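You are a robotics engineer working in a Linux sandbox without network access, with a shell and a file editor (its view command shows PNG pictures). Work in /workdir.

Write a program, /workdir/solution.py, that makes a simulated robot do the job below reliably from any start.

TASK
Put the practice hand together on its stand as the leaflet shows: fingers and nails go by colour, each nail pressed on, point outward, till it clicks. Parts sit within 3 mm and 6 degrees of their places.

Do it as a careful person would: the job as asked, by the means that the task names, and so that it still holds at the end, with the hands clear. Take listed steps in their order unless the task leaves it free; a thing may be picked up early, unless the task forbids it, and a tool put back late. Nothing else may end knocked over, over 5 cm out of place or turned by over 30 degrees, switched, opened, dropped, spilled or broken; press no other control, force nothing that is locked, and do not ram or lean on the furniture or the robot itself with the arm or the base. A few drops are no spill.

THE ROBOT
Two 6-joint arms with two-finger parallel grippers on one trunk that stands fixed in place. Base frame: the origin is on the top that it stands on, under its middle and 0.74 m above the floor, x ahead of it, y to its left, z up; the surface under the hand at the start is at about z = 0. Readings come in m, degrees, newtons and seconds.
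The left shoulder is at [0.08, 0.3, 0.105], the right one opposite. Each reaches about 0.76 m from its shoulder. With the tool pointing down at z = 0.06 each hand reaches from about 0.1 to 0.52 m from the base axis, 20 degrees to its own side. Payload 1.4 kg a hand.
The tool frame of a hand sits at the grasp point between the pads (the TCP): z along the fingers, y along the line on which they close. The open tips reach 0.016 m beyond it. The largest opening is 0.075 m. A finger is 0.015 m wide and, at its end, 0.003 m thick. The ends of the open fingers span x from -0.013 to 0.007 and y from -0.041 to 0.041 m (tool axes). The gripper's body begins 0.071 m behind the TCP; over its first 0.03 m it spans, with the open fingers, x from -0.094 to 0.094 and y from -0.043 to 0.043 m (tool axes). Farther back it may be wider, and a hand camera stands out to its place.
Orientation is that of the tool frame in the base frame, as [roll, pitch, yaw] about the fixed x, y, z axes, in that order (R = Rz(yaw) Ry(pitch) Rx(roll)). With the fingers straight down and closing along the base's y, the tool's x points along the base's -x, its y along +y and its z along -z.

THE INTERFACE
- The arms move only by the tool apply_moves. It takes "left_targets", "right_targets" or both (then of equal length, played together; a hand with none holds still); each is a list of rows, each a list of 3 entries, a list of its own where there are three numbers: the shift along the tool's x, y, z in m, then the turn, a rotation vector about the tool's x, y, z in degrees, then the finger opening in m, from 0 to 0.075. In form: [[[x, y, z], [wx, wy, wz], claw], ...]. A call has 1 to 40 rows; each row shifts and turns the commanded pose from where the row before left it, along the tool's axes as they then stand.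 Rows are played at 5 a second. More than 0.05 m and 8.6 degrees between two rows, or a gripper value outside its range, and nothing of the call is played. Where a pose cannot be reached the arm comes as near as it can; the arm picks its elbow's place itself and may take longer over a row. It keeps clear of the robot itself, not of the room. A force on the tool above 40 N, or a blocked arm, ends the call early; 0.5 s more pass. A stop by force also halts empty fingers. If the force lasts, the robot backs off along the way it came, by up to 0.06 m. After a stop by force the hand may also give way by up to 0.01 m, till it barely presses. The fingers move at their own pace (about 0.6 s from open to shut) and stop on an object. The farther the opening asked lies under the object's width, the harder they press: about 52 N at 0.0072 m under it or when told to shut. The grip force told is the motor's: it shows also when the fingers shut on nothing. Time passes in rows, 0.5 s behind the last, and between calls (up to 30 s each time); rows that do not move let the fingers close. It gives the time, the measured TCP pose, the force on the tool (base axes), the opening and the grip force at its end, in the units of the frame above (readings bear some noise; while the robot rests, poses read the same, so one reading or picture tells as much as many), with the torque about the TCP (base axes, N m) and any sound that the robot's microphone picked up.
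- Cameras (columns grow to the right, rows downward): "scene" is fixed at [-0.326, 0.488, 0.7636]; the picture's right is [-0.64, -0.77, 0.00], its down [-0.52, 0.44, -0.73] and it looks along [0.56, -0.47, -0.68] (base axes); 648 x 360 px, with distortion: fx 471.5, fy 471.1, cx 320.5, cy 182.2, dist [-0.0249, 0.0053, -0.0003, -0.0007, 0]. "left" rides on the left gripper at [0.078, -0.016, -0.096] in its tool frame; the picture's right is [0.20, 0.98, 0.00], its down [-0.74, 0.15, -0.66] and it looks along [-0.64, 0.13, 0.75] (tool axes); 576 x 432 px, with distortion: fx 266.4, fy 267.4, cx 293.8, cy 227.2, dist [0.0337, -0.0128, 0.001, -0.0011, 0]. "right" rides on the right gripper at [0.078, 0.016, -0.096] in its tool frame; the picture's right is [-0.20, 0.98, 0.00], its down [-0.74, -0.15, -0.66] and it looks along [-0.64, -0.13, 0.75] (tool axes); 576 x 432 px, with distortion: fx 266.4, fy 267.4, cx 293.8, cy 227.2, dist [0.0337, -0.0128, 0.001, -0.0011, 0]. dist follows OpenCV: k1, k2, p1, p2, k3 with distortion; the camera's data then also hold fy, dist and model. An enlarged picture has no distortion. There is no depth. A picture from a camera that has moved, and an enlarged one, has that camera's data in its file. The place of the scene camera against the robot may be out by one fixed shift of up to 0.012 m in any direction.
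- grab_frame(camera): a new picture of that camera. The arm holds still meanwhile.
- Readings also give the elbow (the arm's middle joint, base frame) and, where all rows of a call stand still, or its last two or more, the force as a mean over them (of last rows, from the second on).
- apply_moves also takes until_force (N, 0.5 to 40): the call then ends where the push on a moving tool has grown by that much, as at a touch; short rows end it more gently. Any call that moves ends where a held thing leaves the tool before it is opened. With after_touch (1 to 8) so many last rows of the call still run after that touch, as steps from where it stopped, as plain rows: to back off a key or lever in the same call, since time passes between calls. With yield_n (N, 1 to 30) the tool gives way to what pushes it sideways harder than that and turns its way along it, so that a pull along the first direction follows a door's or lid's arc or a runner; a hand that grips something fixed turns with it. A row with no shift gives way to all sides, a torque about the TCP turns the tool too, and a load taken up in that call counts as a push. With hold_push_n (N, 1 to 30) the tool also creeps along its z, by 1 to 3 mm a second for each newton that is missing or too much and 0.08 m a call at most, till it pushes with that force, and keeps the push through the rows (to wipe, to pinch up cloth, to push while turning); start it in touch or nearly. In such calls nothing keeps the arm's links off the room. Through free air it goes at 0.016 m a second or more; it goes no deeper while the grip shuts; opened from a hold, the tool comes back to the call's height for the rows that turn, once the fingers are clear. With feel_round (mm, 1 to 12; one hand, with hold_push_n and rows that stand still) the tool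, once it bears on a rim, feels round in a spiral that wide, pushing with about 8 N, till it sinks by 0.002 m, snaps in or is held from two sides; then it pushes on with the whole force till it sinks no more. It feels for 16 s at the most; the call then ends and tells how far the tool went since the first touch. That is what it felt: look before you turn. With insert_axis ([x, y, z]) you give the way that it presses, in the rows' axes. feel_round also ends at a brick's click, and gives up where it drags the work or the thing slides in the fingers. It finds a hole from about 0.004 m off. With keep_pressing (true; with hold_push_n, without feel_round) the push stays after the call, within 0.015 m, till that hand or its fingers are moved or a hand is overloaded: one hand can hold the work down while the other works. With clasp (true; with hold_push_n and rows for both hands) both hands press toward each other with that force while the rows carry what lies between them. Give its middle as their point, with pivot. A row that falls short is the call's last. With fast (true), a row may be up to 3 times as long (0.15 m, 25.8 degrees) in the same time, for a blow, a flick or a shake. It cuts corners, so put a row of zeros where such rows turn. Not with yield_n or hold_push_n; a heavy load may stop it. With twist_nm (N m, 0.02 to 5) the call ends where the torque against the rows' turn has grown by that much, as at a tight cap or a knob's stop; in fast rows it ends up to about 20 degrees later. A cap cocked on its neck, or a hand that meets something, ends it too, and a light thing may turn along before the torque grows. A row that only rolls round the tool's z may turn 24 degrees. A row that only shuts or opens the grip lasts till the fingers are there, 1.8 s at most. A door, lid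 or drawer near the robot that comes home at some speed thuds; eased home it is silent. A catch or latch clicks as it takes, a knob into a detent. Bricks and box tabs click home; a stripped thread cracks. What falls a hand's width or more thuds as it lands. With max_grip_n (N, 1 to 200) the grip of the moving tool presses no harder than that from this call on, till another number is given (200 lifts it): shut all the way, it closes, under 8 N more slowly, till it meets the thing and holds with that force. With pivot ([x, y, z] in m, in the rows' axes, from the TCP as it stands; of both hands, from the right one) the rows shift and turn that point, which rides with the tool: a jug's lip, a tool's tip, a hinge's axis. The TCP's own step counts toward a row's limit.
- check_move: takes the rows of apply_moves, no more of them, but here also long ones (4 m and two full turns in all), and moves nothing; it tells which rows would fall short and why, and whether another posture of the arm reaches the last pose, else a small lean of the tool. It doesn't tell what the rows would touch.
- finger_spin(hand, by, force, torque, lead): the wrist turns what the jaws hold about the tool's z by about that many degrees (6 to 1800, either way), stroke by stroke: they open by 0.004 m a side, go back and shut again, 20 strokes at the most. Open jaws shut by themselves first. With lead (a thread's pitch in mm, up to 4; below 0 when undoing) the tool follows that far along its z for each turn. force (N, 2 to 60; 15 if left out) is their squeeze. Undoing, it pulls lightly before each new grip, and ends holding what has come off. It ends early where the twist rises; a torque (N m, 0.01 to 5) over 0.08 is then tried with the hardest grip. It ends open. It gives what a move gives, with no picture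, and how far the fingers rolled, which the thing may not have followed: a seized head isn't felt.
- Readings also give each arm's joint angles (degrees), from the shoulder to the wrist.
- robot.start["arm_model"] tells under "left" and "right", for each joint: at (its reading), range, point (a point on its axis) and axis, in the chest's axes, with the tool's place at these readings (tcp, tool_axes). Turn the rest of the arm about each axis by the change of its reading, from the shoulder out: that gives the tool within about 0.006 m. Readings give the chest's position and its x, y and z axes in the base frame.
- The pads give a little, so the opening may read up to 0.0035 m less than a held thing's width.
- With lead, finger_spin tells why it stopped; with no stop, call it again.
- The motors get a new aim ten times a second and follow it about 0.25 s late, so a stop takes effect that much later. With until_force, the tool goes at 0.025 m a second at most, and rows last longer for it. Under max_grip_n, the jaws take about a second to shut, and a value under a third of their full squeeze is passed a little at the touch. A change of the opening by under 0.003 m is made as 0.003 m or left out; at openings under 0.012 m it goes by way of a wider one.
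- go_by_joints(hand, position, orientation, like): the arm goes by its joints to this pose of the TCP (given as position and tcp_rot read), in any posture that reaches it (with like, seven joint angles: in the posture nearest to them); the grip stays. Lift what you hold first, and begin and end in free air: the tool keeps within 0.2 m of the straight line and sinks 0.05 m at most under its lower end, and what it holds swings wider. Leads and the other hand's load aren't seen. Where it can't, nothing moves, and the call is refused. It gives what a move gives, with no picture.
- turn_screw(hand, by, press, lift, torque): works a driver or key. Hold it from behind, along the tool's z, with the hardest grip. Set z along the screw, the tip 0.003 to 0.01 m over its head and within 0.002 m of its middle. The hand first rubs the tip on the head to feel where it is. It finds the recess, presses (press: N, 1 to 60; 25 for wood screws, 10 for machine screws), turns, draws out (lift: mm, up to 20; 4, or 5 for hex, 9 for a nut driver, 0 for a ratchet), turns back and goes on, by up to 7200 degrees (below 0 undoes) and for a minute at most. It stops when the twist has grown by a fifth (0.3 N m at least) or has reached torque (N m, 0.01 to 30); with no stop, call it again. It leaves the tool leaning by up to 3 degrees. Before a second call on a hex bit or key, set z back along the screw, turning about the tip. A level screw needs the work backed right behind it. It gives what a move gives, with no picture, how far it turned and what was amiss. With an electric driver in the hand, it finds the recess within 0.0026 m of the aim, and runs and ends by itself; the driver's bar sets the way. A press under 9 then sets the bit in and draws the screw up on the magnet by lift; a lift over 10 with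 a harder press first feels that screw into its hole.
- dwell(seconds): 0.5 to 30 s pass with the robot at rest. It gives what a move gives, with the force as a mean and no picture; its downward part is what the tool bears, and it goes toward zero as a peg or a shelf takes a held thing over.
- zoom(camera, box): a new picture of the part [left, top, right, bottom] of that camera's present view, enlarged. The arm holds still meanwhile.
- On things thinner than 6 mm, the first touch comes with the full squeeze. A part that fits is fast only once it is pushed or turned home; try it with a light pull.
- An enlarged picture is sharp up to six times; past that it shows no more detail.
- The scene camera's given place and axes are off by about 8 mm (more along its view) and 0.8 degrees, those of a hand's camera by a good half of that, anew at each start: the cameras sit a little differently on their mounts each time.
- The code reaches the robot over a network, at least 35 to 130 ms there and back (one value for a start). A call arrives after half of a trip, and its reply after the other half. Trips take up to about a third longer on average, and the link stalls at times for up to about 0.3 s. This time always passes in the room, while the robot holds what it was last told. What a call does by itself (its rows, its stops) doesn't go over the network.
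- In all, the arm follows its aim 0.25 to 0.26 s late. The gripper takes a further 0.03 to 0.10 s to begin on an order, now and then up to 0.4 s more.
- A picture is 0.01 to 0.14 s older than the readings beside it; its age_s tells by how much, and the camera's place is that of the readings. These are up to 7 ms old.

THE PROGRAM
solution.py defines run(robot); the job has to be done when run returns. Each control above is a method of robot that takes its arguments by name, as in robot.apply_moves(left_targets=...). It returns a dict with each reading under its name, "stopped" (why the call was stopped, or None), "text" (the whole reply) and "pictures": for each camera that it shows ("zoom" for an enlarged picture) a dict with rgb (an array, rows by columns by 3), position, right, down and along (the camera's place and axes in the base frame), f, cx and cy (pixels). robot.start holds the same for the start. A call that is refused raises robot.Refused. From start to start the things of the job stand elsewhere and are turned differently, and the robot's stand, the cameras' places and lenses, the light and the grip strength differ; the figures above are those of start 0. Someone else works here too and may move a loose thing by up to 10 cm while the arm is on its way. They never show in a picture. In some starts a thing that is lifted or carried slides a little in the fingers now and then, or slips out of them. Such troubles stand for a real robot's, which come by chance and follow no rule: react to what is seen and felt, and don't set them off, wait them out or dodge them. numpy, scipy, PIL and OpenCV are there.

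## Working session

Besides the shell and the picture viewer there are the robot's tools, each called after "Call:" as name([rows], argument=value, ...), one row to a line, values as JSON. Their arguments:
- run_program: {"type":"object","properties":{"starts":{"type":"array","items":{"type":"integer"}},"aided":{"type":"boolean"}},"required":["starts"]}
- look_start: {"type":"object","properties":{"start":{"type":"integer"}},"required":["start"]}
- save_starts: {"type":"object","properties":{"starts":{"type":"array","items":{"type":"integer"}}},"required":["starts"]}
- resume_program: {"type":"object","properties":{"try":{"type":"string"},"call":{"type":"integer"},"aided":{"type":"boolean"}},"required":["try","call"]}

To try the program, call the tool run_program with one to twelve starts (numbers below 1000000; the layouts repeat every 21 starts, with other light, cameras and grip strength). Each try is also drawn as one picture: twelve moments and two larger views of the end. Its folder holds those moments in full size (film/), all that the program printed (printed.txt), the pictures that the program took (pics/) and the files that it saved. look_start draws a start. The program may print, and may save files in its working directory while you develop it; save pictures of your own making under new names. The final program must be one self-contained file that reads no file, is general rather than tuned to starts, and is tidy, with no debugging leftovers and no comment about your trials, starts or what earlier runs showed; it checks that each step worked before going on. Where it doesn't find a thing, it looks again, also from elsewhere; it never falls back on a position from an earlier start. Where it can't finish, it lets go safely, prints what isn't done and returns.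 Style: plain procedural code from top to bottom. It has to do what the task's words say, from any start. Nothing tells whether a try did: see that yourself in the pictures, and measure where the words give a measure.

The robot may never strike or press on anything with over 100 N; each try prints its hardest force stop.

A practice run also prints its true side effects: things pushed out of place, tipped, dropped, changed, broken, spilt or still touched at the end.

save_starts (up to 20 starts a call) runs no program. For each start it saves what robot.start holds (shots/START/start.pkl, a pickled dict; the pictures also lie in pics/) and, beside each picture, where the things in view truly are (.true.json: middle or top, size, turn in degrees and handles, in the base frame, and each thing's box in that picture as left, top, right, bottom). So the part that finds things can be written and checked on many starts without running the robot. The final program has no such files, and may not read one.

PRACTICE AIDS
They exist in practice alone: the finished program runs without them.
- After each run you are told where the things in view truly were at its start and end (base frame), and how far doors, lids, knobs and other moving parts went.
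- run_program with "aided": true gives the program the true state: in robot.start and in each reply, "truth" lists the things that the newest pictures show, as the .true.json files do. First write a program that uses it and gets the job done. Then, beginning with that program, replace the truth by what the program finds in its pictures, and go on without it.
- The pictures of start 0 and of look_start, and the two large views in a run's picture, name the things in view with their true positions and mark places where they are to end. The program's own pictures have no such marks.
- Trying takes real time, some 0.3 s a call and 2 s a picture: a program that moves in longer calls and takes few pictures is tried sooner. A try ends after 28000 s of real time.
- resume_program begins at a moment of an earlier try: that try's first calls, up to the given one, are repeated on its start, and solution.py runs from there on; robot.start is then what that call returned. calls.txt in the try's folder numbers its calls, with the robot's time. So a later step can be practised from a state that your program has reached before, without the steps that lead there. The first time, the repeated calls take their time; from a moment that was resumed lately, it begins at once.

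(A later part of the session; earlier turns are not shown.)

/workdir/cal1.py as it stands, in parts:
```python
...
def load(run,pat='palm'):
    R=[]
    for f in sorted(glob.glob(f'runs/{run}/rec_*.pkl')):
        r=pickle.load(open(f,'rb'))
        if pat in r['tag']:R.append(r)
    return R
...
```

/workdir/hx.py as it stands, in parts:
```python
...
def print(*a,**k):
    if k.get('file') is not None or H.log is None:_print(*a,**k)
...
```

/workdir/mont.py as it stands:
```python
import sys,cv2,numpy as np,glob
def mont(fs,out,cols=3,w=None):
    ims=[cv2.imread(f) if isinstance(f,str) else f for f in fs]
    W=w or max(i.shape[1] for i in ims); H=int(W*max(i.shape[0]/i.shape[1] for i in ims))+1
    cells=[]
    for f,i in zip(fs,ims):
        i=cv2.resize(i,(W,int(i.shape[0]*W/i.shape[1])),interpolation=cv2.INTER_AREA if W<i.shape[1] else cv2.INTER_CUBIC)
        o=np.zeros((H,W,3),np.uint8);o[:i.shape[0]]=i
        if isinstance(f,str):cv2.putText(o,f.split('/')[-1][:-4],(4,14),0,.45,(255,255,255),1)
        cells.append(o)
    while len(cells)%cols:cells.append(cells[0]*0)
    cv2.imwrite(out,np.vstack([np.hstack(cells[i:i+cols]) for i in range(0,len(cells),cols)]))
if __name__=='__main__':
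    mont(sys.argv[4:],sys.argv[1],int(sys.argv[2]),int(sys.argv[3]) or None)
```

```bash
cd /workdir; for s in 585 586 589 592; do ls runs/075_start$s/pics | wc -l; done; ls runs/075_start589/pics | sed -n '1,6p'; head -c 1500 runs/075_start592/printed.txt; sed -n 1,5p runs/075_start589/calls.txt; cat sol_dev.py; cat hx.py | head -150
```

```text
1164
2140
912
996
000_left.json
000_left.png
000_right.json
000_right.png
000_scene.json
000_scene.png
Setback after 393 s: something is in the way of the right hand.
Setback after 428 s: the green finger slipped out of the jaws.
Setback after 716 s: the right arm cannot reach.
Setback after 742 s: the right arm stopped short.
Setback after 871 s: something is in the way of the right hand.
Setback after 1095 s: the yellow nail slipped out of the jaws.
Setback after 1148 s: the yellow nail slipped out of the jaws.
Setback after 1439 s: the jaws missed the green nail.
Setback after 1812 s: the jaws missed the purple nail.
Setback after 1892 s: the purple nail is not where it was.
Setback after 1914 s: the jaws missed the purple nail.
Setback after 1994 s: the purple nail slipped out of the jaws.
Setback after 2073 s: the purple nail slipped out of the jaws.
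Setback after 2186 s: the jaws missed the purple nail.
Setback after 2323 s: the purple nail slipped out of the jaws.
Setback after 2360 s: something is in the way of the right hand.
Setback after 2382 s: something is in the way of the right hand.
Setback after 2404 s: something is in the way of the right hand.
Setback after 2425 s: the purple nail is not where it was.
Setback after 2470 s: the purple nail slipped out of the jaws.
Setback after 2504 s: something is in the way of the left hand.
Setback after 2520 s: the left arm cannot reach.
Setback after 2534 s: the purple nail is not where it was.
Setback after 2574 s: something is in the way of the right hand.
Setback after 2600 s: something is in the way of the left hand.1 0.9 s go_by_joints
2 3.5 s apply_moves
3 4.5 s apply_moves
4 4.5 s zoom
5 5.6 s apply_moves
import sys; sys.path.insert(0,'/workdir')
import hx,traceback
def run(robot):
    try:hx.run(hx.Spy(robot))
    except Exception:hx.say('EXC',traceback.format_exc()[-1200:])
    hx.dump();hx.say('END calls',hx.H.calls,'cpu',hx.time.process_time())
"dev harness: the program's source plus logging"
import glob,os,sys,time,pickle
SRC=os.environ.get('SRC','/workdir/src')
exec(compile(''.join(open(f).read() for f in sorted(glob.glob(SRC+'/*.py'))),'/workdir/v/all.py','exec'),globals())
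np.set_printoptions(precision=1,suppress=True,linewidth=200)
H=Record(ratio=0,misses=[],calls=0,n=0,truth={},t=0,log=None,save=True,views=[],quiet=False,force=6,pull=2)
def say(*a):
    if H.log is None:H.log=open('log.txt','w')
    print('[%.0f]'%H.t,*a,file=H.log,flush=True)
def gap_to_shape(b,p):return gap_to_solids(b.shape.solids,p)
def mmdeg(v):return np.r_[v[:3]/MM,v[3:]/DEG]
class Spy:
    def __init__(s,r):s.r=r;s.start=r.start;s.Refused=r.Refused;s.note(r.start)
    def note(s,r):
        for o in r.get('truth') or []:H.truth[o['name']]=o
        H.t=r.get('t',H.t);return r
    def __getattr__(s,k):
        def f(**kw):
            H.calls+=1;r=s.note(getattr(s.r,k)(**kw))
            if r.get('stopped'):say('STOPPED',r['stopped'])
            for l in r['text'].split('\n'):
                if not l.startswith(('left_','right_','t:','chest','left joints allow','right joints allow')) and k not in('zoom','grab_frame') and l.strip() and l!=r.get('stopped'):say('TEXT',l[:200])
            return r
        return f
def overlay(job,view,body,pose,col=(0,255,255),im=None):
    if im is None:im=np.ascontiguousarray((255*view.image[:,:,::-1]**.75).astype(np.uint8))
    line=outline(job,view,body,pose)
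    for u in project(view,carry(pose,line.points)):cv2.circle(im,tuple(int(round(x*8)) for x in u),9,col,-1,cv2.LINE_AA,3)
    return im
_fit=fit_outline
def fit_outline(job,view,body,expected,prior,start=None):
    f=_fit(job,view,body,expected,prior,start)
    if H.quiet:return f
    H.n+=1
    if f:say('fit',H.n,view.camera.name,body.name,'m%.2f n%d s%.1f'%(f.match,f.count,f.surprise),mmdeg(step_between(view.pose@expected,view.pose@f.pose)))
    else:say('fit',H.n,view.camera.name,body.name,None)
    if H.save:
        im=overlay(job,view,body,expected,(255,0,0))
        if f:overlay(job,view,body,f.pose,im=im)
        cv2.imwrite('f%03d.jpg'%H.n,im)
        if f and H.save==2:pickle.dump(dict(image=(view.image*255+.5).astype(np.uint8),focal=view.focal,centre=view.centre,size=view.size,pose=view.pose,name=body.name,rel=f.pose,match=f.match,held=body.hand is not None),open('f%03d.pkl'%H.n,'wb'))
    return f
def snap(job,camera,points=None,margin=.02):
    v=take_view(job,camera) if points is None else view_of(job,camera,np.array(points),margin);H.n+=1
    cv2.imwrite('f%03d.jpg'%H.n,(255*v.image[:,:,::-1]**.75).astype(np.uint8));say('snap',H.n);return v
def tname(b):return {'stand':'hand stand','holder':'tip holder','palm':'practice palm','leaflet':'leaflet'}.get(b.kind) or b.colour+(' almond nail' if b.kind=='nail' else ' ball thumb' if b.colour=='red' else ' ball finger')
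def tpose(b):
    o=H.truth[tname(b)];T=shift(*o['centre'])@spin(Z,o['yaw']*DEG)
    if b.kind=='nail':return T@(spin(X,-o['tilt']*DEG) if o['tilt']<35 else spin(Y,o['tilt']*DEG))
    T=T@shift(z=-o['size'][2]/2)
    if b.kind=='palm':return T@shift(.0072,.0029)
    if b.kind=='finger':return T@shift(0,-o['size'][1]/2+.0064)
    return T
def tdiff(b):return mmdeg(step_between(tpose(b),place_of(b)))

def jump(job,arm,T):
    q=readings_for(arm,T);assert joint_room(q)>-.05,q/DEG
    return follow(job,arm,sweep(arm,arm.q,q))
def _pack(v,job):
    if isinstance(v,Record):
        for i,a in enumerate(job.arms):
            if v is a:return ('@arm',i)
        for i,b in enumerate(job.bodies):
            if v is b:return ('@body',i)
        return ('@rec',{k:_pack(x,job) for k,x in vars(v).items() if not callable(x)})
    if isinstance(v,list):return [_pack(x,job) for x in v]
    if isinstance(v,dict):return {k:_pack(x,job) for k,x in v.items() if k not in('pictures','arm_model')}
    return v
def _unpack(v,job):
    if isinstance(v,tuple) and len(v)==2 and isinstance(v[0],str) and v[0][:1]=='@':
        return job.arms[v[1]] if v[0]=='@arm' else job.bodies[v[1]] if v[0]=='@body' else Record(**_unpack(v[1],job))
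    if isinstance(v,list):return [_unpack(x,job) for x in v]
    if isinstance(v,dict):return {k:_unpack(x,job) for k,x in v.items()}
    return v
def checkpoint(job):
    np.save('misses.npy',np.array(H.misses))
    d=lambda r,skip:{k:_pack(v,job) for k,v in vars(r).items() if k not in skip}
    pickle.dump(dict(job=d(job,('robot','bodies','arms')),arms=[d(a,()) for a in job.arms],bodies=[d(b,('shape',)) for b in job.bodies],truth=H.truth,n=H.n),open('ck%d.pkl'%H.calls,'wb'));say('CHECKPOINT',H.calls)
def restore(robot,path):
    s=pickle.load(open('/workdir/runs/'+path,'rb'))
    job=new_job(Record(start=pickle.load(open('/workdir/shots/0/start.pkl','rb'))));job.robot=robot and Spy(robot)
    for r,d in zip([job]+job.arms+job.bodies,[s['job']]+s['arms']+s['bodies']):vars(r).update(_unpack(d,job))
    map_free_space(job)
    H.truth=s['truth'];H.n=s['n'];H.calls=int(path.split('ck')[-1][:-4]);return job
def hull_table(job):
    pts=[corners_of(b) for b in job.parts+[job.stand,job.holder] if b.pose is not None]+[np.array([[.06,.4,0],[.06,-.4,0],[0,0,0]])]
    r,c=cells_of(np.vstack(pts),FINE);m=np.zeros(map_points(FINE).shape[:2],np.uint8)
    cv2.fillConvexPoly(m,cv2.convexHull(np.c_[c,r].astype(np.int32)),1);job.table=cv2.dilate(m,disc(25)[1])>0;job.known[:]=True
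    if job.palm.pose[0,3]>.65:P=map_points(FINE);job.table=(P[...,1]<.36)&(P[...,1]>-.42)&(P[...,0]>0)
def tr(b):
    if tname(b) not in H.truth:return ''
    o=H.truth[tname(b)];return 'T %s yaw %d tilt %d'%(np.array(o['centre'])*1000,o['yaw'],o['tilt'])
def euler(P):return np.r_[P[:3,3]/MM,Rotation.from_matrix(P[:3,:3]).as_euler('ZXY',degrees=True)]
def toff(b):
    if b.parent is None or tname(b) not in H.truth or tname(b.parent) not in H.truth:return ''
    o=H.truth[tname(b)];S=tpose(b.parent)@b.seat;P=tpose(b)
    return 'TRUE off %s tilt %d'%(mmdeg(step_between(np.eye(4),inverse(S)@P))[[0,1,2,5]],o['tilt'])
H.obs=[];_learn=learn;_note=note_joints
def learn(job,camera,body,seen,information):
    a=camera.hand
    if a is not None and camera.kind=='camera':H.obs.append(dict(side=a.side,q=a.q.copy(),play=a.play,ways=getattr(a,'ways',np.zeros(6)).copy(),name=body.name,kind=body.kind,seen=seen,info=information,held=body.hand is not None,n=H.n,t=H.t,load=a.load and a.load.name,
        true=tpose(body) if body.kind!='jaws' and tname(body) in H.truth else None,nominal=camera.nominal,mount=camera.pose.copy(),aim=a.aim.copy()))
    _learn(job,camera,body,seen,information)
def note_joints(job,arm,path):
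    w=getattr(arm,'ways',np.zeros(6));b=arm.q
    for q in np.atleast_2d(path):w=np.clip(w+(q-b)/(.15*DEG),-1,1);b=q
    arm.ways=w;_note(job,arm,path)
def dump():pickle.dump(H.obs,open('obs.pkl','wb'))
_survey=survey
def survey(job,view):
    q=H.quiet;H.quiet=True;_survey(job,view);H.quiet=q;H.n+=1
    im=np.ascontiguousarray((255*view.image[:,:,::-1]**.75).astype(np.uint8))
    for b in job.things:
        if b.pose is not None:overlay(job,view,b,inverse(view.pose)@place_of(b),(0,255,255) if b.likeness else (0,0,255),im)
    cv2.imwrite('f%03d.jpg'%H.n,im)
    say('survey',H.n,view.camera.name,' '.join('--' if b.pose is None else '%d'%length(tdiff(b)[:2]) if tname(b) in H.truth else '?' for b in job.things))
_fv=fit_views
def fit_views(*a):
    q=H.quiet;H.quiet=True;r=_fv(*a);H.quiet=q;return r
def show(job,view,body,guess):
    if H.save:H.n+=1;cv2.imwrite('f%03d.jpg'%H.n,overlay(job,view,body,inverse(view.pose)@guess.pose));say('guessed',H.n,guess.fit and 'm%.2f n%d'%(guess.fit.match,guess.fit.count))
_print=print
def print(*a,**k):
    if k.get('file') is not None or H.log is None:_print(*a,**k)
def startup(robot):
    job=new_job(Spy(robot))
    for arm in job.arms:persist(job,wake,arm,3)
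    persist(job,take_stock,job.things,2)
    for arm in job.arms:persist(job,learn_arm,arm,2)
    checkpoint(job);return job
def keep_view(view,body,name):
    pickle.dump(dict(image=(view.image*255+.5).astype(np.uint8),focal=view.focal,centre=view.centre,size=view.size,pose=view.pose,cam=view.camera.name,gains=view.camera.gains,brightness=view.camera.brightness,name=body.name,guess=body.pose,truth=H.truth.get(tname(body))),open(name,'wb'))
if 'follow_swing' in globals():
    _fs=follow_swing
    def follow_swing(*a):
        q=H.quiet;H.quiet=True;_fs(*a);H.quiet=q
```

View /workdir/runs/075_start589/film.png

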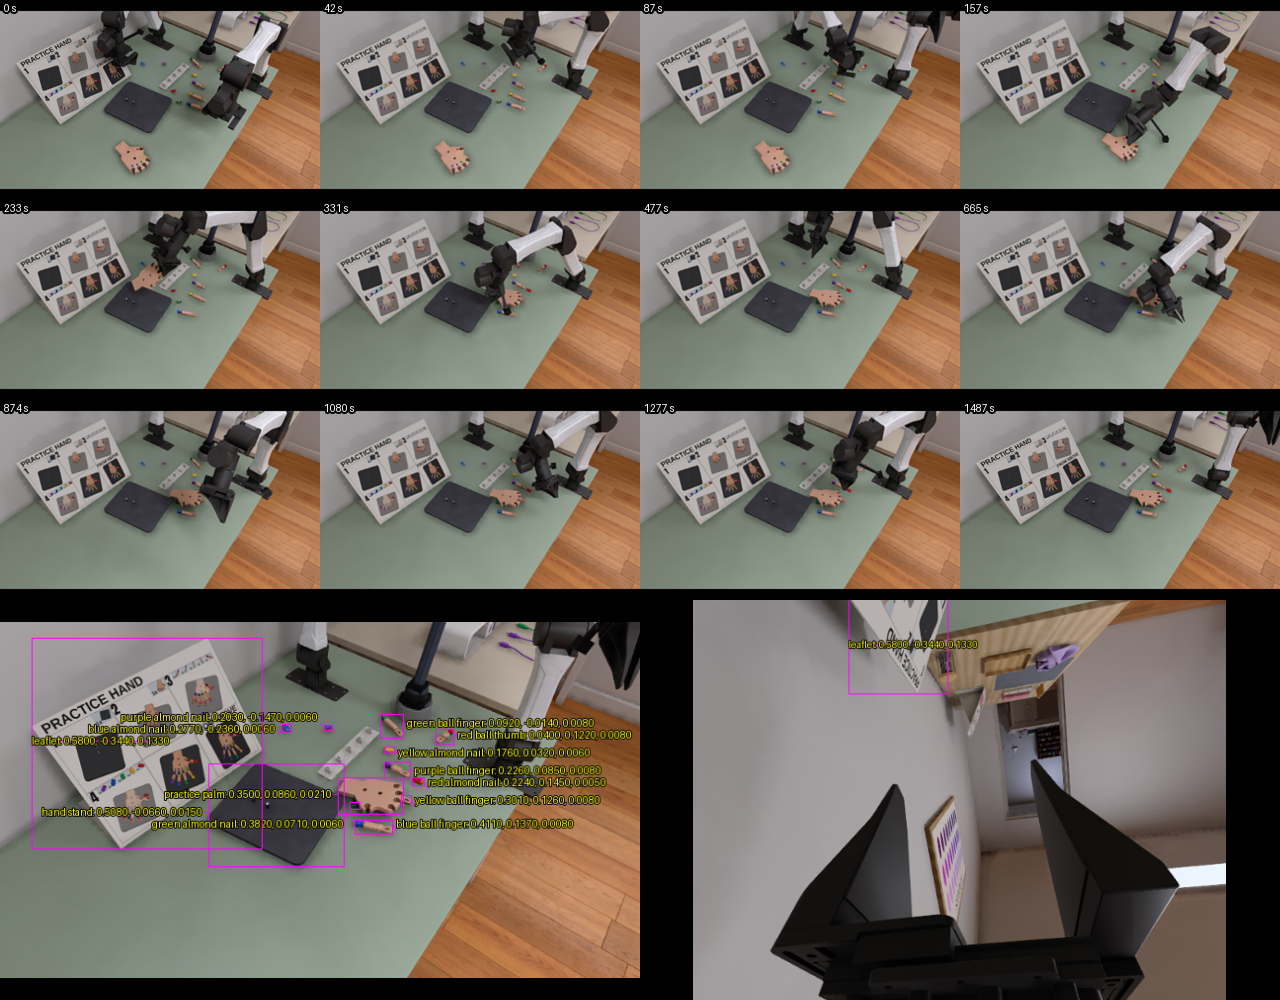

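```bash
cd /workdir && awk '$2>=195 && $2<=345' runs/075_start589/calls.txt | tr '\n' ';' | sed 's/ s apply_moves/m/g; s/ s zoom/z/g; s/ s go_by_joints/j/g'; echo; ls runs/075_start589/pics | grep png | tr '\n' ' ' | cut -c1-2500
```

```text
102 206.8m;103 210.5m;104 210.6z;105 211.7m;106 211.7z;107 213.0m;108 213.7m;109 214.5m;110 215.3m;111 216.0m;112 216.8m;113 217.6m;114 218.9m;115 219.9m;116 220.9m;117 222.8m;118 224.2m;119 224.3z;120 232.9m;121 239.2m;122 240.1j;123 242.8m;124 242.9z;125 243.0z;126 247.5m;127 247.7z;128 255.1m;129 256.9m;130 256.9z;131 260.9m;132 260.9z;133 261.1z;134 265.7m;135 265.7z;136 265.8z;137 265.9z;138 265.9z;139 272.2m;140 272.2z;141 272.4z;142 279.2m;143 279.3z;144 279.5z;145 286.9m;146 288.6m;147 288.7z;148 296.4m;149 296.5z;150 303.2m;151 303.3z;152 303.3z;153 303.4z;154 303.5z;155 303.6z;156 303.6z;157 303.7z;158 303.8z;159 303.9z;160 313.1m;161 313.1z;162 313.2z;163 313.3z;164 313.4z;165 319.5m;166 319.6z;167 325.6m;168 325.6z;169 330.5m;170 330.6z;171 336.7m;172 336.8z;173 341.2m;174 341.2z;175 341.3z;176 341.4z;177 341.4z;
000_left.png 000_right.png 000_scene.png 004_zoom.png 007_zoom.png 009_zoom.png 015_zoom.png 017_zoom.png 019_zoom.png 022_zoom.png 023_zoom.png 024_zoom.png 025_zoom.png 026_zoom.png 027_zoom.png 028_zoom.png 029_zoom.png 030_zoom.png 033_zoom.png 034_zoom.png 037_zoom.png 038_zoom.png 042_zoom.png 043_zoom.png 046_zoom.png 047_zoom.png 051_zoom.png 052_zoom.png 056_zoom.png 057_zoom.png 061_zoom.png 062_zoom.png 066_zoom.png 067_zoom.png 070_zoom.png 071_zoom.png 073_zoom.png 074_zoom.png 078_zoom.png 079_zoom.png 081_zoom.png 082_zoom.png 087_zoom.png 088_zoom.png 091_zoom.png 093_zoom.png 113_zoom.png 114_zoom.png 118_zoom.png 119_zoom.png 123_zoom.png 124_zoom.png 128_zoom.png 130_zoom.png 144_zoom.png 150_zoom.png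 151_zoom.png 154_zoom.png 157_zoom.png 160_zoom.png 161_zoom.png 163_zoom.png 164_zoom.png 165_zoom.png 166_zoom.png 168_zoom.png 169_zoom.png 172_zoom.png 173_zoom.png 176_zoom.png 179_zoom.png 181_zoom.png 182_zoom.png 183_zoom.png 184_zoom.png 185_zoom.png 186_zoom.png 187_zoom.png 188_zoom.png 189_zoom.png 192_zoom.png 193_zoom.png 194_zoom.png 195_zoom.png 197_zoom.png 199_zoom.png 202_zoom.png 204_zoom.png 206_zoom.png 207_zoom.png 208_zoom.png 209_zoom.png 211_zoom.png 212_zoom.png 215_zoom.png 216_zoom.png 219_zoom.png 223_zoom.png 224_zoom.png 228_zoom.png 229_zoom.png 230_zoom.png 231_zoom.png 236_zoom.png 237_zoom.png 242_zoom.png 243_zoom.png 246_zoom.png 247_zoom.png 252_zoom.png 253_zoom.png 254_zoom.png 255_zoom.png 257_zoom.png 258_zoom.png 261_zoom.png 263_zoom.png 266_zoom.png 268_zoom.png 269_zoom.png 270_zoom.png 271_zoom.png 272_zoom.png 273_zoom.png 274_zoom.png 275_zoom.png 276_zoom.png 278_zoom.png 279_zoom.png 280_zoom.png 281_zoom.png 285_zoom.png 286_zoom.png 288_zoom.png 289_zoom.png 292_zoom.png 293_zoom.png 298_zoom.png 299_zoom.png 304_zoom.png 305_zoom.png 306_zoom.png 307_zoom.png 309_zoom.png 310_zoom.png 311_zoom.png 312_zoom.png 315_zoom.png 316_zoom.png 318_zoom.png 319_zoom.png 322_zoom.png 323_zoom.png 325_zoom.png 326_zoom.png 330_zoom.png 331_zoom.png 332_zoom.png 333_zoom.png 336_zoom.png 338_zoom.png 339_zoom.png 341_zoom.png 342_zoom.png 344_zoom.png 345_zoom.png 347_zoom.png 348_zoom.png 349_zoom.png 350_zoom.png 351_zoom.png 352_zoom.png 353_zoom.png 354_zoom.png 355_zoom.png 358_zoom.png 360_zoom.png 362_zoom.png 363_zoom.png 366_zoom.png 367_zoom.png 369_zoom.png 370_zoom.png 371_zoom.png 372_zoom.png 374_zoom.png 375_zoom.png 377_zoom.png 378_zoom.png 382_zoom.png 383_zoom.png 386_zoom.png 38
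```

```bash
cd /workdir && wc -l src/*.py; cat src/85_handling.py
```

```text
   137 src/10_geometry.py
   222 src/20_shapes.py
   115 src/30_arm.py
   126 src/40_filter.py
   286 src/50_seeing.py
   222 src/60_moving.py
   199 src/70_room.py
   131 src/74_spotting.py
   401 src/75_finding.py
   154 src/80_planning.py
   351 src/85_handling.py
   248 src/86_helping.py
    55 src/90_job.py
   194 src/95_run.py
  2841 total


# ---------------------------------------------------------------- handling

USUAL_SLIDE = spread(0.8, 0.05, 0.8, 0.6, 3, 0.3)


def reaches(arm, tool):
    return joint_room(readings_for(arm, tool)) > -JOINT_RESERVE / 2


def above(arm, tool, height):
    """A pose straight above a tool pose, or one drawn back from there where the arm cannot reach that."""
    ways = [raised(tool @ shift(z=-share * height), (1 - 0.7 * share) * height) for share in (0, 0.35, 0.7, 1)]
    return next((way for way in ways if reaches(arm, way)), tool)


def come_over(job, arm, body, tool):
    """Travel to above a tool pose for a part."""
    park(job, other_arm(job, arm))
    arm.tried = tool
    low = above(arm, tool, HANDLING[body.kind].rise)
    travel(job, arm, path_through(arm, [above(arm, low, 0.025)])[0])


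def rise(job, arm, height):
    """Lift the tool straight, or by shoulder and elbow where a joint's limit forbids that."""
    tools = line_between(tool_pose(arm), above(arm, tool_pose(arm), height), 0.008)
    path = readings_for(arm, tools)
    if len(path) < 2 or joint_room(path).min() < -JOINT_RESERVE:
        slopes = point_slopes(arm, TIP)[Z] * (0, 1, 1, 0, 0, 0)
        path = np.linspace(arm.q, np.clip(arm.q + height * slopes / (slopes @ slopes), JOINT_LOW, JOINT_HIGH), 6)[1:]
    follow(job, arm, path)


def expect(job, arm, body):
    """Look at a thing that the next move depends on, if it should show."""
    if len(marks_in_view(job, arm.camera, body).points) < 12 or look_at(job, arm.camera, body):
        return
    loosen(job, body, spread(4, 4, 1, 1, 1, 2))
    if not look_at(job, arm.camera, body, least_match=0.7):
        body.seen = False
        raise Setback(f"the {body.name} is not where it was")


def follow_swing(job, view, nail):
    """A nail held by its sides may swing farther than one fit reaches. If it fits a view clearly better so, it lies so."""
    held, known, fits = nail.pose, job.covariance, []
    for swing, slide in ((0, 0), (0, 4), (-10, 2), (10, 2), (-20, 2), (20, 2)):
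        nail.pose, job.covariance = shift(*PAD) @ spin(Y, swing * DEG) @ shift(*-PAD) @ held, known.copy()
        loosen(job, nail, slide * USUAL_SLIDE, PAD)
        expected, _, prior = sighting(job, view.camera, nail)
        fits.append(fit_outline(job, view, nail, expected, prior))
    best = max((fit for fit in fits if fit and fit.match > 0.7), key=lambda fit: fit.quality, default=None)
    better = best and best.quality > 0.09 + (fits[0].quality if fits[0] else 0)
    swung = better and abs(step_between(held, view.camera.pose @ best.pose)[4]) > 7 * DEG
    nail.pose, job.covariance = view.camera.pose @ best.pose if swung else held, known
    say('SWUNG', mmdeg(step_between(held, nail.pose)), tr(nail)) if swung else None


def check_load(job, arm):
    """Measure how a part lies in the jaws, where it may have slid or swung. If that fails, it is to be put down."""
    body = arm.load
    for slide, least_match in ((1, 0.58 if body.kind == "nail" else 0.51), (4, 0.69)):
        loosen(job, body, slide * USUAL_SLIDE, PAD)
        view = close_up(job, arm.camera, body)
        if body.kind == "nail" and abs(body.pose[Y, X]) > 0.8 and body.pose[Z, Z] < 0:
            follow_swing(job, view, body)
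        if observe(job, view, body, least_match):
            return True
    arm.misses += 50
    return False


def shut_on(job, arm, body, least, most, squeeze):
    """Shut the jaws on a part, and see that they stop within a range of openings."""
    arm.gape, body.seen = arm.grip, False
    set_opening(job, arm, 0.0, squeeze)
    say('shut', arm.opening * 1000, tr(body))
    if not least < arm.opening < most:
        raise Setback(f"the jaws missed the {body.name}")
    arm.width, arm.misses, body.seated, body.clicked = arm.opening, 0, False, False
    attach(job, body, arm, spread(0.8, 0.5, 0.8, 6, 3, 3))


def square_up(body, site):
    """Take in that the pads have turned and shifted a part until a site of it lies evenly between them."""
    across = (body.pose @ site)[:3, Y]
    turn = np.cross(across, (0, np.sign(across[Y]), 0))
    body.pose = nudged(shift(*PAD), np.r_[0, 0, 0, turn]) @ shift(*-PAD) @ body.pose
    body.pose = shift(y=-(body.pose @ site)[Y, 3]) @ body.pose


def take_hold(job, arm, body, width):
    """Take a part across its middle, where it is about so wide."""
    shut_on(job, arm, body, 0.7 * width - 2 * MM, width + 4 * MM, HANDLING[body.kind].squeeze)
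    middle = carry(inverse(body.pose), [PAD])[0] * (0, 1, 0) + middle_of(body) * (0, 0, 1)
    body.pose = shift(y=-carry(body.pose, [middle])[0, Y]) @ body.pose
    if body.kind == "palm":
        square_up(body, shift(*middle) @ spin(Z, np.pi / 2))
        body.shape = palm_shape(arm.opening / MM)


def reach_down(job, arm, body, grasp, opening, short):
    """Bring the jaws by eye to a pose in a part's frame. Over a short last stretch they may touch it."""
    arm.grip, job.handled = opening, job.handled + 1
    come_over(job, arm, body, body.pose @ grasp)
    expect(job, arm, body)
    glide(job, arm, above(arm, body.pose @ grasp, HANDLING[body.kind].rise))
    look_at(job, arm.camera, body)
    glide(job, arm, raised(body.pose @ grasp, short + MM), 0.006)
    home_in(job, arm, PAD, carry(body.pose @ grasp, [PAD])[0], 0.5 * MM if short or body.kind == "nail" else MM, short)
    if short:
        sink(job, arm, short)


def pick(job, arm, body, grasp, width):
    reach_down(job, arm, body, grasp, opening_for(width), 0)
    take_hold(job, arm, body, width)
    rise(job, arm, HANDLING[body.kind].rise)
    check_load(job, arm)


def let_go(job, arm):
    """Open the jaws, draw the lower one out if it lies under the part, rise and see how the part lies."""
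    body = arm.load
    set_opening(job, arm, min(arm.width + (0.02 if body.kind == "palm" else 0.009), arm.gape))
    detach(job, arm, np.zeros(6))
    loosen(job, body, spread(1, 1, 2, 4, 4, 3), spot_at(arm, PAD))
    if abs(tool_pose(arm)[Z, Y]) > 0.55:
        glide(job, arm, tool_pose(arm) @ shift(z=-0.022), 0.004, free=False)
    review(job, arm, body)


def review(job, arm, body):
    """Rise clear of a part that was worked on, and look at it."""
    rise(job, arm, HANDLING[body.kind].rise)
    set_opening(job, arm, max(arm.grip, 0.05))
    if body.kind == "nail" and length(offset_of(body)[:3]) < 0.02:
        loosen(job, body.parent, spread(0.3, 0.3, 0.1, 0.3, 1, 2))
        lodge(job, body)
        body.parent.seen = look_at(job, arm.camera, body.parent)
    body.seen = look_at(job, arm.camera, body, least_match=0.75 if body.kind == "nail" else 0.55)
    if body.seen:
        body.seated = in_seat(body)
        say('review', body.name, mmdeg(offset_of(body)), toff(body))
        settle(job, body)


def put_down(job, arm, spot):
    """Put the load down at a pose, unless it swings so far on the way that another has to be chosen."""
    body, held = arm.load, arm.load.pose
    come_over(job, arm, body, spot @ inverse(held))
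    check_load(job, arm)
    if length(step_between(held, body.pose)[3:]) < 10 * DEG:
        glide(job, arm, raised(spot @ inverse(body.pose), 0.015))
        lower_load(job, arm)


def lower_load(job, arm):
    """Set the load down on whatever lies straight below it."""
    def room_below():
        points = np.vstack([corners_of(arm.load), carry(tool_pose(arm), jaw_points(arm.opening))])
        return (points[:, Z] - heights[cells_of(points, FINE)]).min()

    heights = survey_room(job).heights
    glide(job, arm, raised(tool_pose(arm), 4 * MM - room_below()), 0.006)
    sink(job, arm, room_below() + MM)
    let_go(job, arm)


def share_in_view(job, arm, q, body):
    """What share of a body's marks, the sharp ones counting most, an arm's camera would see at joint angles."""
    present, arm.q = arm.q, q
    line = marks_in_view(job, arm.camera, body)
    arm.q = present
    return np.sum(line.noise ** -2.0) / sum(part.count * part.noise ** -2 for part in body.shape.marks)


def approach_seat(job, arm, seat):
    """Come over a seat, on the way looking at its parent from a place where the load does not hide it."""
    body = arm.load
    park(job, other_arm(job, arm))
    loosen(job, body.parent, spread(0.7, 0.7, 0, 0, 0, 0.4))
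    steps = job.random.uniform(-1, 1, (400, 6)) * spread(110, 110, 20, 15, 15, 20) * np.linspace(0, 1, 400)[:, None] ** 0.6
    q = readings_for(arm, raised(nudged(place_of(body.parent) @ seat @ inverse(body.pose), steps), 0.05))
    usable = joint_room(q) > 0
    usable[usable] = travel_gaps(job, survey_room(job), arm, q[usable])[0] > 0.012
    tried = np.flatnonzero(usable)[::usable.sum() // 50 + 1]
    if len(tried):
        shares = np.array([share_in_view(job, arm, q[k], body.parent) for k in tried])
        best = tried[np.argmax(np.sqrt(np.minimum(shares, 0.5)) - 2 * length(steps[tried, :3]) - 0.2 * length(steps[tried, 3:]))]
        say('peek', body.name, '%.2f' % shares[0], 'best %.0f' % (1000 * length(steps[best, :3])), '%.2f' % shares[tried == best][0])
        travel(job, arm, q[best])
        expect(job, arm, body.parent)
    come_over(job, arm, body, place_of(body.parent) @ seat @ inverse(body.pose))


def aim_at_seat(job, arm, seat, wary):
    """Bring the held part from above its parent to just over a seat on it, by eye. If wary, the parent has to show."""
    body = arm.load
    handling = HANDLING[body.kind]

    def goal():
        return place_of(body.parent) @ seat

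    glide(job, arm, raised(goal() @ inverse(body.pose), handling.rise))
    if not check_load(job, arm):
        raise Setback(f"the {body.name} has shifted in the jaws")
    if wary:
        expect(job, arm, body.parent)
    else:
        look_at(job, arm.camera, body.parent)
    glide(job, arm, raised(goal() @ inverse(body.pose), handling.hover + MM), 0.006)
    for again in (True, False):
        key, drop = carry(body.pose, [handling.key])[0], 3.5 * MM
        home_in(job, arm, key, carry(raised(goal(), handling.hover - drop), [handling.key])[0], 0.25 * MM, drop)
        if again:
            look_at(job, arm.camera, body.parent)
    return key


def offset_of(body):
    """How far a part is shifted and turned from its seat, in the seat's axes."""
    key = shift(*HANDLING[body.kind].key)
    return step_between(key, inverse(seat_of(body)) @ place_of(body) @ key)


def in_seat(body):
    if body.parent is None or body.parent.pose is None:
        return False
    offset = offset_of(body)
    highest, steepest = 6.5 * MM, 14 * DEG
    if body.kind == "nail":
        # Let go with its tab on the rim, a nail tips onto its point. In the slot it may be wedged as steeply.
        highest, steepest = 4.5 * MM if body.hand else (7.5 - 9 * abs(offset[3])) * MM, 25 * DEG
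    return length(offset[:2]) < 4 * MM and offset[Z] < highest and length(offset[3:5] / (steepest, 14 * DEG)) < 1


def caught(body):
    """Whether a finger's ball is so deep in its socket that lifting it could take the palm along."""
    offset = offset_of(body)
    return body.kind == "finger" and length(offset[:2]) < 9 * MM and offset[Z] < 8 * MM and length(offset[3:5]) < 25 * DEG


def set_in(job, arm, seat):
    """Lower the held palm onto its pins, or the held finger into its socket; where it sticks, try a little aside."""
    body = arm.load
    inward = 0.7 * (body.kind == "finger")
    for retry, (across, along) in enumerate(((0, 0), (0, -1.8), (0, 1.8), (1.8, 0), (-1.8, 0), (0, -3.6))):
        key = aim_at_seat(job, arm, seat @ shift(across * MM, (along - inward) * MM), retry)
        sink(job, arm, 8 * MM)
        glide(job, arm, raised(place_of(body.parent) @ seat @ inverse(body.pose), -MM), 0.003, free=False)
        press(job, arm, key, (3, 6))
        if body.kind == "finger":
            loosen(job, body, spread(1, 0.1, 1, 1, 5, 1), PAD)
            look_at(job, arm.camera, body)
        say('set in', across, along, mmdeg(offset_of(body)), toff(body))
        if offset_of(body)[Z] < 8 * MM:
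            let_go(job, arm)
            return
        loosen(job, body.parent, spread(1, 1, 0, 0, 0, 0.5))
        glide(job, arm, raised(place_of(body.parent) @ seat @ inverse(body.pose), HANDLING[body.kind].rise), 0.006, free=False)
    raise Setback(f"the {body.name} did not go in")


def lies_level(job, arm):
    """Whether the held nail, which may have pivoted on the slot's rim, is seen to lie as its seat has it."""
    return check_load(job, arm) and length(offset_of(arm.load)[3:5]) < 5 * DEG


def press_on(job, arm, seat):
    """Press the held nail's tab into its finger's slot, trying a little to each side if it stands on the rim.

    Pushed hard on the rim, it pivots in the jaws, and it stays as it clicks. So the push grows only while
    the tab sinks and the nail lies level.
    """
    body = arm.load
    for across, along in ((0, 0.5), (0, 1.4), (0, -0.5), (0.9, 0.5), (-0.9, 0.5), (0, 2.2), (0, -1.3)):
        key = aim_at_seat(job, arm, shift(across * MM, along * MM) @ seat, True)
        sink(job, arm, offset_of(body)[Z] - TAB_DEPTH * MM + MM)
        say('before', mmdeg(offset_of(body)), toff(body))
        rim, sunk, body.pressed = max(offset_of(body)[Z], 4.5 * MM), 0.0, True
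        on_target = length(offset_of(body)[:2] / MM - (across, along)) < 2
        for force, needed in zip((7, 10, 12.5, 15, 18, 22, 26, 30, 34), (0, 0, 0, 0, 0.9, 0.9, 1.6, 2.3, 2.3)):
            if body.clicked or not on_target or sunk < needed * MM or sunk > 2.3 * MM and not lies_level(job, arm):
                break
            press(job, arm, key, (force / 2, force))
            sunk = max(sunk, rim - offset_of(body)[Z])
            say('step', force, body.clicked, mmdeg(offset_of(body)), toff(body))
        say('pressed', across, along, body.clicked, mmdeg(offset_of(body)), toff(body))
        if body.clicked or sunk > 2 * MM:
            let_go(job, arm)
            return
        loosen(job, body.parent, spread(0.2, 0.2, 0.1, 0.3, 0.3, 0.5))
    raise Setback(f"the {body.name} did not go in")


def press_home(job, body):
    """Push a nail that stands in its slot down until it clicks, with the shut jaws right over its tab.

    Their end levels the nail where it lies flat along the nail's back; else a corner has to do.
    """
    turns, tilts, leans = combinations((-90, 90), np.arange(-45, 46, 9), np.arange(-32, 33, 4))
    tools = spin(Z, turns * DEG) @ spin(X, leans * DEG) @ DOWN @ spin(Y, tilts * DEG)
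    ends = carry(tools, TIP + np.c_[1.1 + 5.5 * np.sign(-tilts), 1.5 * np.sign(-leans), 0 * tilts][:, None] * MM)[:, 0]
    tools = shift(0, TAB_MIDDLE * MM, NAIL_TOP * MM) @ spin(X, -1.5 * DEG) @ shift(*-ends.T) @ tools
    room, costs = survey_room(job, [body]), 3 * (tilts != 0) + (tilts / 30) ** 2 + (leans / 20) ** 2
    costs = [costs + strain(room, arm, body, seat_of(body) @ tools, JOINT_RESERVE / 2, shut=True) for arm in job.arms]
    arm, tool = cheapest(job, np.array(costs), tools)
    say('press_home', arm.side, euler(tool))
    offset = offset_of(body)
    reach_down(job, arm, body.parent, shift(offset[X], 0, offset[Z] - MM) @ body.seat @ tool, 0.0, 4 * MM)
    body.seen = False
    press(job, arm, TIP, (2, 5, 10, 15, 20, 24, 28, 32, 35), offset[Z] + 2 * MM)
    loosen(job, body, spread(0.5, 0.5, 3, 3, 3, 1) + np.abs(offset))
    review(job, arm, body)


def straighten(job, body):
    """Swivel a finger in its socket until it lies and points the way it should."""
    body.nudges += 1
    grasps, room = grasps_of(body), survey_room(job, family_of(job, body))
    costs = [seat_costs(room, arm, body, grasps.tools, JOINT_RESERVE / 2)[2] + grasps.costs for arm in job.arms]
    arm, grasp = cheapest(job, np.array(costs), grasps.tools)
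    reach_down(job, arm, body, grasp, opening_for(HANDLING["finger"].width), 0)
    look_at(job, arm.camera, body.parent)
    take_hold(job, arm, body, HANDLING["finger"].width)
    check_load(job, arm)
    glide(job, arm, seat_of(body) @ inverse(body.pose), 0.003, free=False)
    home_in(job, arm, PAD, carry(seat_of(body) @ inverse(body.pose), [PAD])[0], 0.5 * MM)
    let_go(job, arm)


def deliver(job, plan, arm):
    """Seat the held part, or else put it down where a better grasp can take it."""
    body = arm.load
    grasp = inverse(body.pose)
    seating = seat_costs(plan.seat_room, arm, body, grasp[None], JOINT_RESERVE / 2)[:, 0]
    spots, resting = ways_down(plan, body)
    resting += strain(plan.room, arm, body, spots @ grasp, JOINT_RESERVE / 2) + 2 * length(spots[:, :3, 3] - place_of(body)[:3, 3])
    say('deliver', euler(grasp), 'seat', seating.min().round(1), 'rest', resting.min().round(1), euler(spots[resting.argmin()])[[0, 1, 4, 5]])
    if not np.isfinite(min(seating.min() + arm.misses, resting.min())):
        lower_load(job, arm)
    elif resting.min() < seating.min() + 2 * arm.misses:
        put_down(job, arm, spots[resting.argmin()])
    else:
        seat = seats_for(body)[0][seating.argmin()]
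        arm.misses += 1
        approach_seat(job, arm, seat)
        (press_on if body.kind == "nail" else set_in)(job, arm, seat)
```

```bash
cd /workdir && P=runs/075_start589/pics; python3 mont.py v/a.png 4 400 $P/{128,130,144,150,151,154,157,160,161,163,168,172,176,179,181,182}_zoom.png
```

```text
(no output)
```

View /workdir/v/a.png

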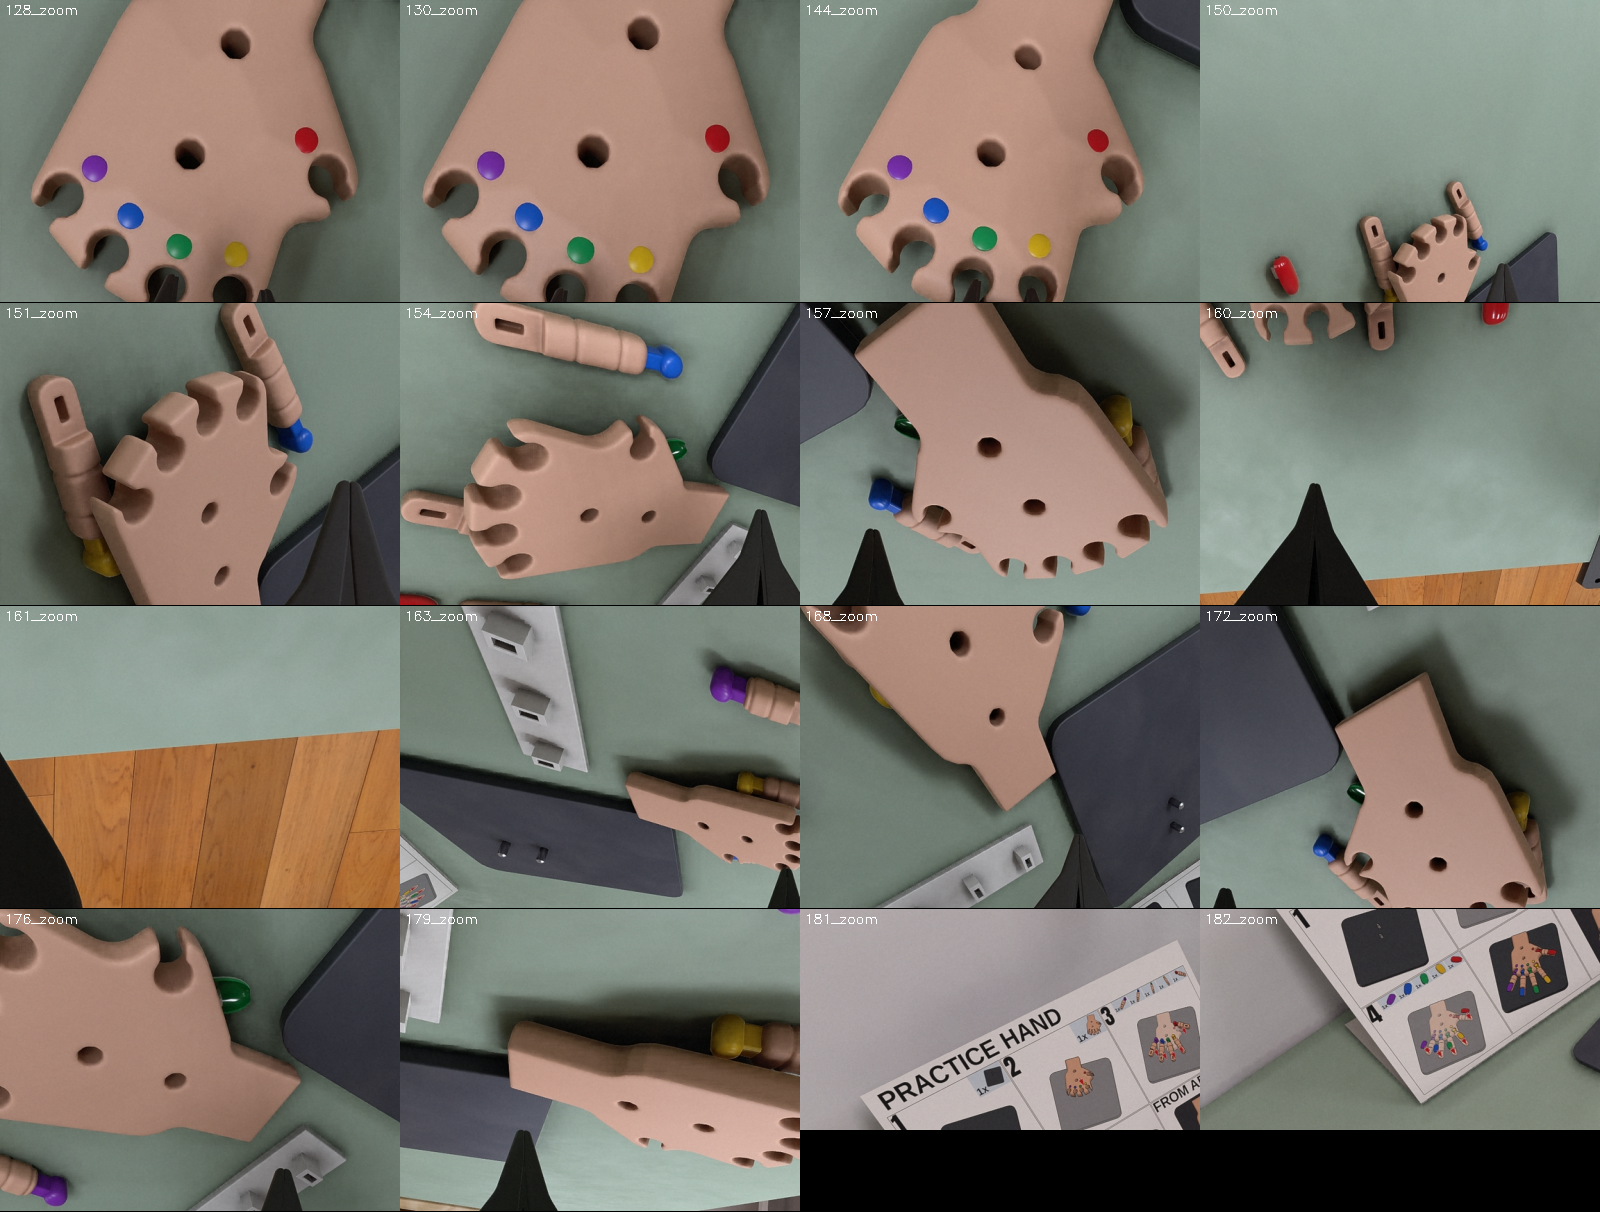

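```bash
cd /workdir && diff src_065/20_shapes.py src/20_shapes.py; diff src_065/50_seeing.py src/50_seeing.py; diff src_065/74_spotting.py src/74_spotting.py; diff src_065/75_finding.py src/75_finding.py; diff src_065/60_moving.py src/60_moving.py;  diff src_065/70_room.py src/70_room.py
```

```text
85c85
<     places = [(x, TAB_MIDDLE, 0) for x in range(-88, 89, 44)]
---
>     places = [(x, TAB_MIDDLE, 0) for x in range(-92, 93, 46)]
138c138,139
<     return Record(points=points[shows], normals=normals[shows], tones=tones[shows], noise=noise[shows])
---
>     return Record(points=points[shows], normals=normals[shows], tones=tones[shows], noise=noise[shows],
>                   glossy=body.kind == "nail" and body.hand is not None)
142c143,146
<     """For each outline point, how far along its normal the best fitting edge lies, and its strength."""
---
>     """For each outline point, how far along its normal the best fitting edge lies, and its strength.
> 
>     A glossy rim mirrors the room, so there an edge of any tone counts for something.
>     """
151c155
<     match = np.where(line.tones.any(-1)[:, None], np.clip(3 * match - 0.2, 0, 1), 1)
---
>     match = np.where(line.tones.any(-1)[:, None], np.clip(3 * match - 0.2, 0.3 * line.glossy, 1), 1)
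255,256c259,260
< def look_at(job, camera, body, **limits):
<     """Take a picture of those marks of a body that should show, and learn from it if they do."""
---
> def close_up(job, camera, body):
>     """A picture of those marks of a body that should show."""
259c263,267
<     return observe(job, view_of(job, camera, points, 5 * MM + 3 * doubt_of(job, camera, body)), body, **limits)
---
>     return view_of(job, camera, points, 5 * MM + 3 * doubt_of(job, camera, body))
> 
> 
> def look_at(job, camera, body, **limits):
>     return observe(job, close_up(job, camera, body), body, **limits)
196a197,199
>         elif body.kind == "finger" and score > 0.9:
>             assume(job, body, pose, spread(10, 10, 3, 3, 3, 10))
>             body.likeness = score
222c222
<     send(job, arm, np.tile(arm.q + arm.lead, (2 if force > 60 else 7, 1)), max_grip_n=force)
---
>     send(job, arm, np.tile(arm.q + arm.lead, (2 if force > 60 else 7 if force > 8 else 20, 1)), max_grip_n=force)
```

```bash
cd /workdir && cat > tp.py <<'E'
"montage of the pictures of an unaided try between two times: tp.py run start t0 t1 [n] [cols] [width]"
import sys,glob,json,subprocess,numpy as np
run,s,t0,t1=sys.argv[1:5];n=int((sys.argv[5:6] or [20])[0]);cols=(sys.argv[6:7] or ['5'])[0];w=(sys.argv[7:8] or ['320'])[0]
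fs=sorted(glob.glob(f'runs/{run}_start{s}/pics/*.png'),key=lambda f:int(f.split('/')[-1].split('_')[0]))
print(json.load(open(fs[10][:-3]+'json')).keys(),len(fs))
calls=[l.split() for l in open(f'runs/{run}_start{s}/calls.txt')]
ts=[float(c[1]) for c in calls if c[3] in('zoom','grab_frame')];fs=fs[3:];print(len(ts),len(fs))
sel=[(f,t) for f,t in zip(fs,ts) if float(t0)<=t<=float(t1)]
if len(sel)>n:sel=[sel[int(k)] for k in np.linspace(0,len(sel)-1,n)]
print(' '.join('%s:%.0f'%(f.split('/')[-1].split('_')[0],t) for f,t in sel))
subprocess.run(['python3','mont.py','v/a.png',cols,w]+[f for f,t in sel])
E
python3 tp.py 075 586 335 1100 30 6 270
```

```text
dict_keys(['position', 'right', 'down', 'along', 'f', 'cx', 'cy', 'age_s']) 1070
1067 1067
312:341 328:369 351:394 378:430 400:455 433:485 459:504 478:538 499:561 516:578 536:608 580:648 640:699 663:742 682:761 732:805 779:847 793:872 805:899 817:931 835:958 846:989 852:989 861:1002 873:1035 884:1058 892:1069 898:1069 908:1088 916:1098
```

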